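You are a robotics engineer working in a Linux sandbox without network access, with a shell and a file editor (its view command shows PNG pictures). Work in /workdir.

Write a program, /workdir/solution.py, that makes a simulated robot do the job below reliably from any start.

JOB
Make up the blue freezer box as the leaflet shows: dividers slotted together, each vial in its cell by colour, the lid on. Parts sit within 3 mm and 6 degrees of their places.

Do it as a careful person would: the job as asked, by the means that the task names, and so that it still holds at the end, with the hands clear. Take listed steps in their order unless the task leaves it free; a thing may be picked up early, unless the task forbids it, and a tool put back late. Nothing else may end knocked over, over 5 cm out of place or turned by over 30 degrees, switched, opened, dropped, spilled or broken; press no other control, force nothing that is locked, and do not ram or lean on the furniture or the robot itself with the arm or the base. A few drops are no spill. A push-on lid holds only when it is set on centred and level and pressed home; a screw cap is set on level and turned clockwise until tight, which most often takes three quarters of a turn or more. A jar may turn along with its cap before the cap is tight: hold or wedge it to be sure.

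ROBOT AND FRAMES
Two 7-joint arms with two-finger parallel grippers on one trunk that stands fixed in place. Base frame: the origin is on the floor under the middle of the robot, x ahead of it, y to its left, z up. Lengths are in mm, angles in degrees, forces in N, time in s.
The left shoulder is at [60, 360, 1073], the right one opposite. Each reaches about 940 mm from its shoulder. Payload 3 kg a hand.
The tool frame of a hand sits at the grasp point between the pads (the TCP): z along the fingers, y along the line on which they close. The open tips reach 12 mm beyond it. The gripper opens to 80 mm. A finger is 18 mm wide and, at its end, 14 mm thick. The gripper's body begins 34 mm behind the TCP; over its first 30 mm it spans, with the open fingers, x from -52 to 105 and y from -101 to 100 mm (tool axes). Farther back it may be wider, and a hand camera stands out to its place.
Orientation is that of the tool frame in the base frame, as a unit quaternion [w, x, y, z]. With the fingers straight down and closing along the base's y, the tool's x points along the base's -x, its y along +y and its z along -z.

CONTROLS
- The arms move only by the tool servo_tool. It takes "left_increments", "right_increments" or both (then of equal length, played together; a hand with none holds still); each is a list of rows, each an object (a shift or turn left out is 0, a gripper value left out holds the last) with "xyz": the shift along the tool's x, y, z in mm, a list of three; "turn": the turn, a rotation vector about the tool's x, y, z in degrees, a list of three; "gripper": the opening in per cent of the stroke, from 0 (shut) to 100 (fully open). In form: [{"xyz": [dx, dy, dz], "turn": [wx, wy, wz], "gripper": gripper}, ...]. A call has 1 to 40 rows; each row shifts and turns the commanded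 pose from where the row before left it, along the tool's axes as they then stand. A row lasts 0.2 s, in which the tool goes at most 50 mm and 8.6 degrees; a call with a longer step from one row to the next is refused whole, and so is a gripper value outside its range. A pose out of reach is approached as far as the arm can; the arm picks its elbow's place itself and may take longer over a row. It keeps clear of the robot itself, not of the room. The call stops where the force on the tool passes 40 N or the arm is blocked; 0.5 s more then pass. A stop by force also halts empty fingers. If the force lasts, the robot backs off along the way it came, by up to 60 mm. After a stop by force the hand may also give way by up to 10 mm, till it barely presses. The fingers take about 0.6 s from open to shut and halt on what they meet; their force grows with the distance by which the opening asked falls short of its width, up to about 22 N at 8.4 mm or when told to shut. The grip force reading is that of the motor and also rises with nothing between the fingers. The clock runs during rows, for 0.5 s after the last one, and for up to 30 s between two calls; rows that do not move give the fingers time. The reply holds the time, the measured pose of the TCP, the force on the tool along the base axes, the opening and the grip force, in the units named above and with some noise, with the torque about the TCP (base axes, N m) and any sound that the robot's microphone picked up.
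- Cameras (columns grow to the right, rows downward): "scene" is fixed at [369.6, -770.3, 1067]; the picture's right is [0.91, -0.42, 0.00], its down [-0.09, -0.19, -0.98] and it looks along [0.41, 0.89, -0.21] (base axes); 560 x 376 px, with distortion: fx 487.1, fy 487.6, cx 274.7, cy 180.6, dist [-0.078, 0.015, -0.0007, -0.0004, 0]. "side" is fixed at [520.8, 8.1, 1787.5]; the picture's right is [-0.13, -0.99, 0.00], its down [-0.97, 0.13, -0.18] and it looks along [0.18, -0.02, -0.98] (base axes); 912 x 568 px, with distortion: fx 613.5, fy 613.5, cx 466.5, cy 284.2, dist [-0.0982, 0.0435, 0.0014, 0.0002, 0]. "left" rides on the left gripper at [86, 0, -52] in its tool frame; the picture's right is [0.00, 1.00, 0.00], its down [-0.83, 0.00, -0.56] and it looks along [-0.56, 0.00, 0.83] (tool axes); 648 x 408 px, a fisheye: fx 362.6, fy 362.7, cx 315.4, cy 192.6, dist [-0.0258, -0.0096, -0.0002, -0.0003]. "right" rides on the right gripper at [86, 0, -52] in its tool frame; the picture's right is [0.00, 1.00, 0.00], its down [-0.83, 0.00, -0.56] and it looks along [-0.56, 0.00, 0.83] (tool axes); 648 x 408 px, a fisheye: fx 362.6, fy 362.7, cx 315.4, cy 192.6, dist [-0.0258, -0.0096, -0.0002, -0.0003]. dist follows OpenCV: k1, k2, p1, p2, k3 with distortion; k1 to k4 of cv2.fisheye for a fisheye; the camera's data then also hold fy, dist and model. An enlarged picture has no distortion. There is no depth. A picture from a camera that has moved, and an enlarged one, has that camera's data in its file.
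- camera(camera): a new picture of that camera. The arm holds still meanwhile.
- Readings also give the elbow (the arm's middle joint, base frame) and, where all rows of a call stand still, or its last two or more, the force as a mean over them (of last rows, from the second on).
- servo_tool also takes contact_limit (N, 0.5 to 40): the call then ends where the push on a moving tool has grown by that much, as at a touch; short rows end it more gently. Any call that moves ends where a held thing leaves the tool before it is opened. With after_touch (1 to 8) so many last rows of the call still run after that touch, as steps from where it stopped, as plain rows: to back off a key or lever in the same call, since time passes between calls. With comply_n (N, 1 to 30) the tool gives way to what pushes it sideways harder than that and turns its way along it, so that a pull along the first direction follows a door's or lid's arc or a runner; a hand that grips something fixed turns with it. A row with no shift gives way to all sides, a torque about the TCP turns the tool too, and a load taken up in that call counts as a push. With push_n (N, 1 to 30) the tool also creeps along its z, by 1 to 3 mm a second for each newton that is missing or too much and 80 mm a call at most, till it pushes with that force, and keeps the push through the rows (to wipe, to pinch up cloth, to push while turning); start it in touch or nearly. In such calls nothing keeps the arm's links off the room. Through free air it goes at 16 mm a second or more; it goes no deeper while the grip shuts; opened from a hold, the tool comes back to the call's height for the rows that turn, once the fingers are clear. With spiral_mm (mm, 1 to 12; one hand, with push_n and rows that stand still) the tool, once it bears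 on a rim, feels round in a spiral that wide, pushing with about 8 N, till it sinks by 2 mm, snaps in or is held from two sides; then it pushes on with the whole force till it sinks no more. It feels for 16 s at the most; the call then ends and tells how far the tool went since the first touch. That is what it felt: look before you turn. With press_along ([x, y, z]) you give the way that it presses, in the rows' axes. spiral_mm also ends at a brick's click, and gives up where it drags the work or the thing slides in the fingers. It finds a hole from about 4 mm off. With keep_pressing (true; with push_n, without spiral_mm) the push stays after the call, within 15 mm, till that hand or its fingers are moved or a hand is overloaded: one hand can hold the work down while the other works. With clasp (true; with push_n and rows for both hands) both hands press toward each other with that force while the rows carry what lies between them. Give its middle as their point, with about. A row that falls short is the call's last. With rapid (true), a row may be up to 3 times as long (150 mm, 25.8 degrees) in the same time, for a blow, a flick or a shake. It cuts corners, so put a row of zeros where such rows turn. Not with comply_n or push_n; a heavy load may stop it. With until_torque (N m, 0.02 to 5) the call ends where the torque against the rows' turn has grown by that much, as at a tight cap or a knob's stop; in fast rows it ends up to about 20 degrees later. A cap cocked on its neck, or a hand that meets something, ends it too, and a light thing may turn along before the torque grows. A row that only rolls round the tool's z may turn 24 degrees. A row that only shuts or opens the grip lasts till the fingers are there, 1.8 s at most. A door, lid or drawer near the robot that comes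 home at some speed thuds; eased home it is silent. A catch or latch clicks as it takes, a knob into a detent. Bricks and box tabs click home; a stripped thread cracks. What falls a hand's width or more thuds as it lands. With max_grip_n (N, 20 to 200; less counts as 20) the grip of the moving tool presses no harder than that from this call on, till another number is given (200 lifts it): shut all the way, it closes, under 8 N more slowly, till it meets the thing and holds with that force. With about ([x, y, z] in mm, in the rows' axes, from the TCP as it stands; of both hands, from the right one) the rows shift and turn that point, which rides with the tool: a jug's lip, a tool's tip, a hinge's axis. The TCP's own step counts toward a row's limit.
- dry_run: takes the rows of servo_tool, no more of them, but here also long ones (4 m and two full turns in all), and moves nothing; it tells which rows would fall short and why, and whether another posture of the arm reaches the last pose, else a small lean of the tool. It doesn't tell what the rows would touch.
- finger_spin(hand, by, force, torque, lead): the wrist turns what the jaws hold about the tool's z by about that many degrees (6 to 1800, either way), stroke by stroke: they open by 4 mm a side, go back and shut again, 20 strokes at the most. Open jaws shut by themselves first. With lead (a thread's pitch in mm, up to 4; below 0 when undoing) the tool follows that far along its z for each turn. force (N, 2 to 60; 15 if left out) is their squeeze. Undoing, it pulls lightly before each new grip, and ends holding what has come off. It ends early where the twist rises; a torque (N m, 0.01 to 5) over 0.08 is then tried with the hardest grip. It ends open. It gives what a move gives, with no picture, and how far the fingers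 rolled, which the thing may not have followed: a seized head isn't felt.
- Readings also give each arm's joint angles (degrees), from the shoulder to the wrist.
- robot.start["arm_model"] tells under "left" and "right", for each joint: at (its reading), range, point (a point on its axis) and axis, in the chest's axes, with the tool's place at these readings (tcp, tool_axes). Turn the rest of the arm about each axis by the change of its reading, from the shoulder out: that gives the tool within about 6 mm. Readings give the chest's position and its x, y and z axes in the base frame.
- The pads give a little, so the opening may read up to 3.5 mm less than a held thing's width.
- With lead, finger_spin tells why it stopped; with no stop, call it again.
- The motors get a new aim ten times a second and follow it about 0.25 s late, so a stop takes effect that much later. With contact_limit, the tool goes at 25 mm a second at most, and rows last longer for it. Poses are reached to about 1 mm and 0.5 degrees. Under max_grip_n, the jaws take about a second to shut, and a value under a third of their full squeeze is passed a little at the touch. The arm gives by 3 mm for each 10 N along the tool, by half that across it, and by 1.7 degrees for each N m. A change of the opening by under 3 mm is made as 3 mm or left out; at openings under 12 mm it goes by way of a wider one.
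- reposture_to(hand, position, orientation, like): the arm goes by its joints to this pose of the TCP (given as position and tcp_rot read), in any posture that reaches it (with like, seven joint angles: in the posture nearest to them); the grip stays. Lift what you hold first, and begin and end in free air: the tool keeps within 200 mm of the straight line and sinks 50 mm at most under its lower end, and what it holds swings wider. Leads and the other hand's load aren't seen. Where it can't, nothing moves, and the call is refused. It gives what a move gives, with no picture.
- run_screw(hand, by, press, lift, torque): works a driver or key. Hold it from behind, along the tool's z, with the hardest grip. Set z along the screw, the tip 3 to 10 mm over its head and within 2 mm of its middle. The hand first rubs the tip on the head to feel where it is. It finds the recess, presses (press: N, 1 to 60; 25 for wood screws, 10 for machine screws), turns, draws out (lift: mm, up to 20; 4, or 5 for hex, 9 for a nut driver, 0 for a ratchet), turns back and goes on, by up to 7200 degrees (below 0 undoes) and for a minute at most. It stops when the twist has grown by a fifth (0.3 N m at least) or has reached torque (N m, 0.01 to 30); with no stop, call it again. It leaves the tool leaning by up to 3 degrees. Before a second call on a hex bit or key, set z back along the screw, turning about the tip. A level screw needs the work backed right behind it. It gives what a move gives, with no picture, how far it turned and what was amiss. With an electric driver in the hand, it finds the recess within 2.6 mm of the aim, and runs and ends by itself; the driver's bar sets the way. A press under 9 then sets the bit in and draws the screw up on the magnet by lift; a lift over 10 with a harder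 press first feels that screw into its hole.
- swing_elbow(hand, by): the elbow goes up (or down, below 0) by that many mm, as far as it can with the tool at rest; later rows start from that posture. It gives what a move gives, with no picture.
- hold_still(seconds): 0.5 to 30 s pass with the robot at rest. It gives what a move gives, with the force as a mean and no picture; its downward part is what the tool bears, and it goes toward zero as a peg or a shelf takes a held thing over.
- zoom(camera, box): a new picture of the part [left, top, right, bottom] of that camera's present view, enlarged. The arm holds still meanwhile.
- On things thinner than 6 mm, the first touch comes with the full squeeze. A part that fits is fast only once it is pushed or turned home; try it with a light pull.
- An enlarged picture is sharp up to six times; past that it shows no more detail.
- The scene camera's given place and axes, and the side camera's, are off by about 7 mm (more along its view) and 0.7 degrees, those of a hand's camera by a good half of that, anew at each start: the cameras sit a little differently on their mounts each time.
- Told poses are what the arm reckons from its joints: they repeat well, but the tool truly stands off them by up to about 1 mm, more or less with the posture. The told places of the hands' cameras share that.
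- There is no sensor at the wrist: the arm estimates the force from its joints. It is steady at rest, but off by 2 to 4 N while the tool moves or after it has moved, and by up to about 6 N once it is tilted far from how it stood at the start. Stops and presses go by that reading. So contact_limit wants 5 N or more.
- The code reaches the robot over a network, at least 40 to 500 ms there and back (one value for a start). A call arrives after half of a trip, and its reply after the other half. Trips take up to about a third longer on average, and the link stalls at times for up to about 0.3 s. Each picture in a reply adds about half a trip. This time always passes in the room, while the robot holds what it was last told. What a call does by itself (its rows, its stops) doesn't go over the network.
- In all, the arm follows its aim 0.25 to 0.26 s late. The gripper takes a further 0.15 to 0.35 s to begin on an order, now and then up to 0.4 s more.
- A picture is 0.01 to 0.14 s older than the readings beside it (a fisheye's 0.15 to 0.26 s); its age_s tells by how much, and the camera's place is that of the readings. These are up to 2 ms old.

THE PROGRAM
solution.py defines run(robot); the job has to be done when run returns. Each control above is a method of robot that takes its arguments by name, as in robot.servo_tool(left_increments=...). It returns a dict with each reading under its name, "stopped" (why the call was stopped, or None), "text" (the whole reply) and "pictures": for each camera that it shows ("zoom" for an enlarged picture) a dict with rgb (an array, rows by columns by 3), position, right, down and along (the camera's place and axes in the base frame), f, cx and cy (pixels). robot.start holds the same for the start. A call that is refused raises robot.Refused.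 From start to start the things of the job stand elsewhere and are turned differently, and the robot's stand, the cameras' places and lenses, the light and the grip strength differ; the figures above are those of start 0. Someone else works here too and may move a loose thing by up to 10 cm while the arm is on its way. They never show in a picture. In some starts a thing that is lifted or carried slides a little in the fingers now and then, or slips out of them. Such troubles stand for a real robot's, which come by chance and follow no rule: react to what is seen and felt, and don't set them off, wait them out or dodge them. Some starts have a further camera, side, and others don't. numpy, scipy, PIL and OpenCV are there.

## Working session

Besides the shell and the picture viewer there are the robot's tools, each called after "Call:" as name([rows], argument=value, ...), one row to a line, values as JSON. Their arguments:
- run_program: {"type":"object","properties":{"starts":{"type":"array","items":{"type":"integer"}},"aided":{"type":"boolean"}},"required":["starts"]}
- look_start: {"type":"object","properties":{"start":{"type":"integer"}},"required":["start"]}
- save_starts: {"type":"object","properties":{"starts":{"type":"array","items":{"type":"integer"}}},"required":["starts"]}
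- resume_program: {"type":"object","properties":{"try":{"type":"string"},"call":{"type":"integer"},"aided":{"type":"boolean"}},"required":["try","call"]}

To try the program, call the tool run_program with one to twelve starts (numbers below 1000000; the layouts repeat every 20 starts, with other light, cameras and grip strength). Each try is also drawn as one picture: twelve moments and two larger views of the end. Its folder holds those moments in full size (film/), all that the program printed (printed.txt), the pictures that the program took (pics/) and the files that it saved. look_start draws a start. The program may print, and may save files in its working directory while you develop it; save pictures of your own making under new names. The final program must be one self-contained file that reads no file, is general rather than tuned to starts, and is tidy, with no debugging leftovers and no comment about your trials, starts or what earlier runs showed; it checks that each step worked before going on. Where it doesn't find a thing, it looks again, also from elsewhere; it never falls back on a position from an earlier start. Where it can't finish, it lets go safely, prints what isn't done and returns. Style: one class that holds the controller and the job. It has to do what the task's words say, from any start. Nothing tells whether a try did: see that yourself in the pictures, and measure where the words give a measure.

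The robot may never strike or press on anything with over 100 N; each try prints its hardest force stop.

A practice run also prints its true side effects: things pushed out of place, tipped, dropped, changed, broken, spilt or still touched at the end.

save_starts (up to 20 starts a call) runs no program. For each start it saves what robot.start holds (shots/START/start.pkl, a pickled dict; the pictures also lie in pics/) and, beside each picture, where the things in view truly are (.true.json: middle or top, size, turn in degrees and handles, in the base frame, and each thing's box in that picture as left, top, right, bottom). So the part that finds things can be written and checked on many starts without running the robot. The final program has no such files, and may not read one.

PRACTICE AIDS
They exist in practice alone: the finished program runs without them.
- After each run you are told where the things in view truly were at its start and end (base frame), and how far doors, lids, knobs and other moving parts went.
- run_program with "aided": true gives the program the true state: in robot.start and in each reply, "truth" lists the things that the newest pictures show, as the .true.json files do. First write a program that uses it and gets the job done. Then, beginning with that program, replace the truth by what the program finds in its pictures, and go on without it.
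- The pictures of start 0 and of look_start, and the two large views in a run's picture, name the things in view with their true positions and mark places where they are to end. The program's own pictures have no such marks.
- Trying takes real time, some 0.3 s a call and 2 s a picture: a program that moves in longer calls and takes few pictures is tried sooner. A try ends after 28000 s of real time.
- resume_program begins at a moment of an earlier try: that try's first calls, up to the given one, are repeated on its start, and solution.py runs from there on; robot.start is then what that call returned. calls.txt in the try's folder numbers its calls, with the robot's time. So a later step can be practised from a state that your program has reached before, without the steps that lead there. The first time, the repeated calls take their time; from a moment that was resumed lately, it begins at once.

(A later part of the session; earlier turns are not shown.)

View /workdir/runs/044_start454/film.png

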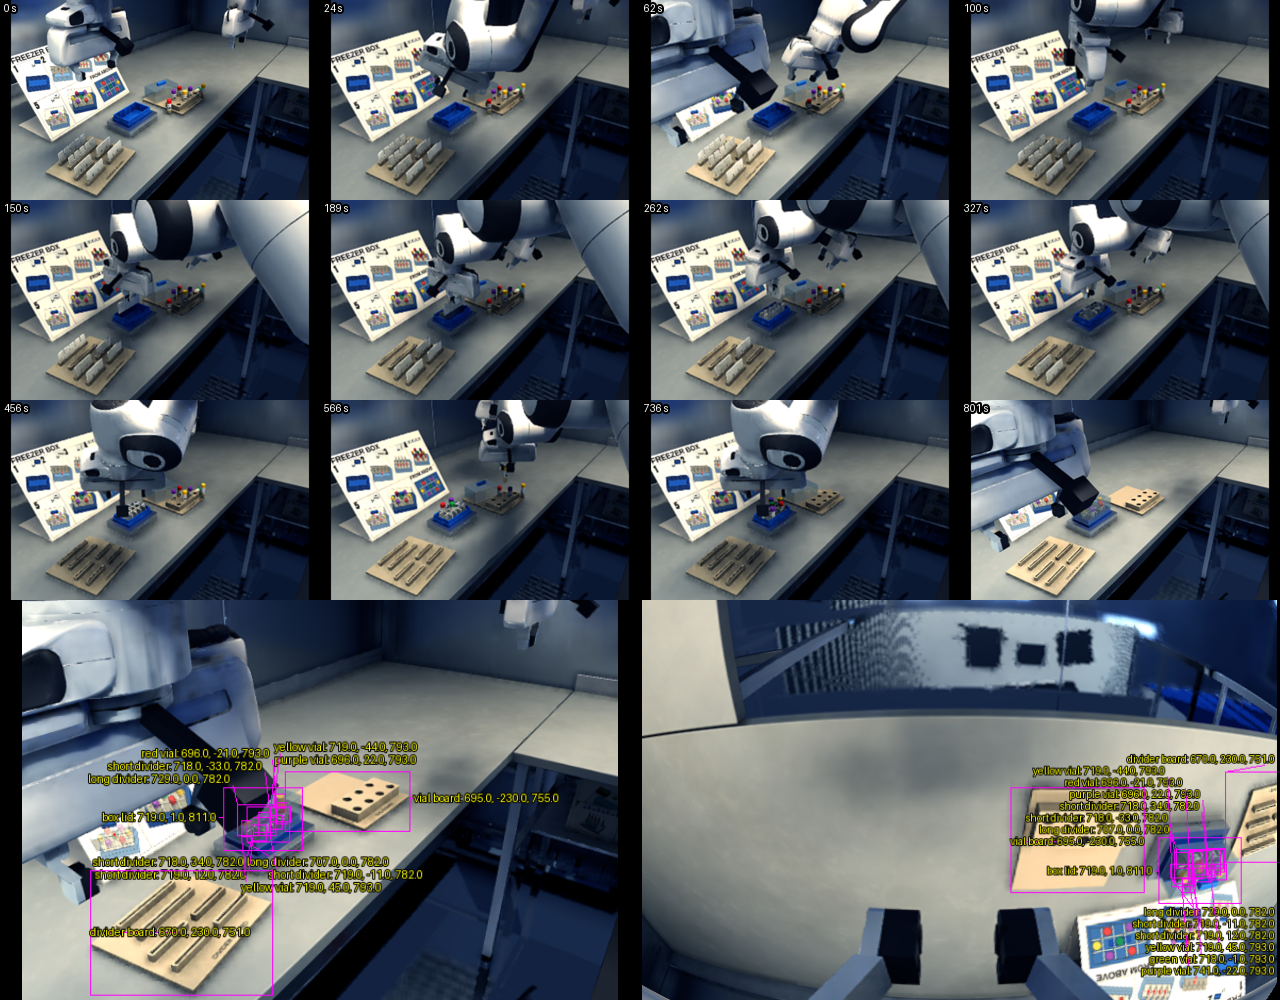

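View /tmp/ends.png

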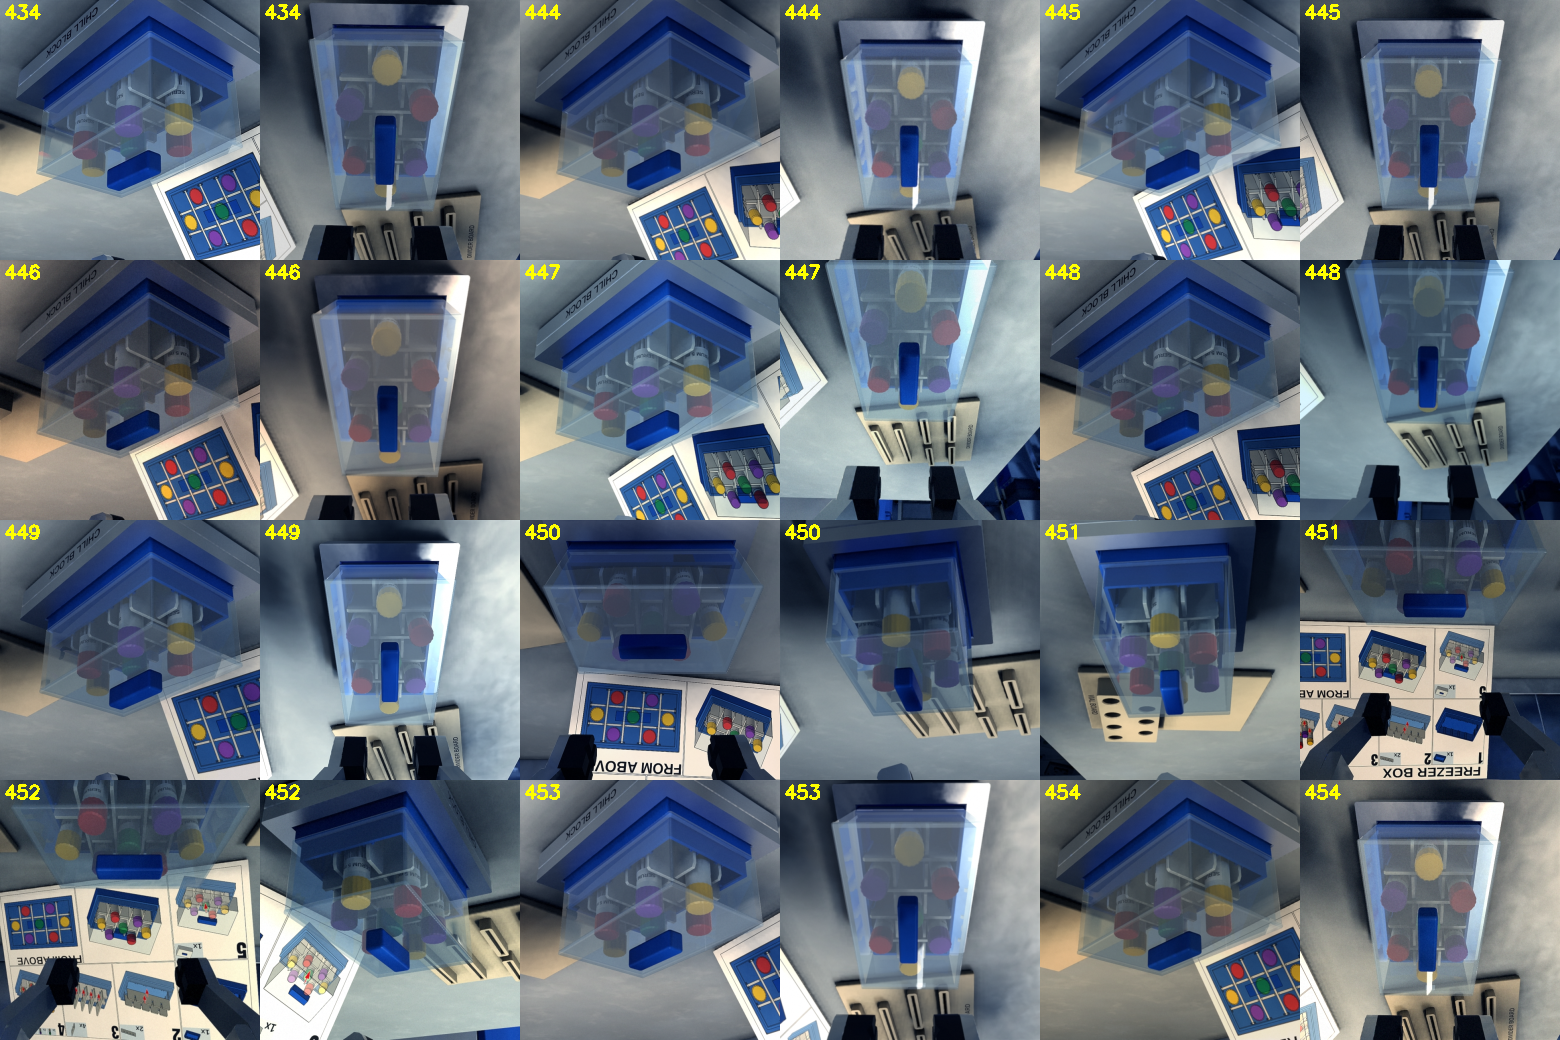

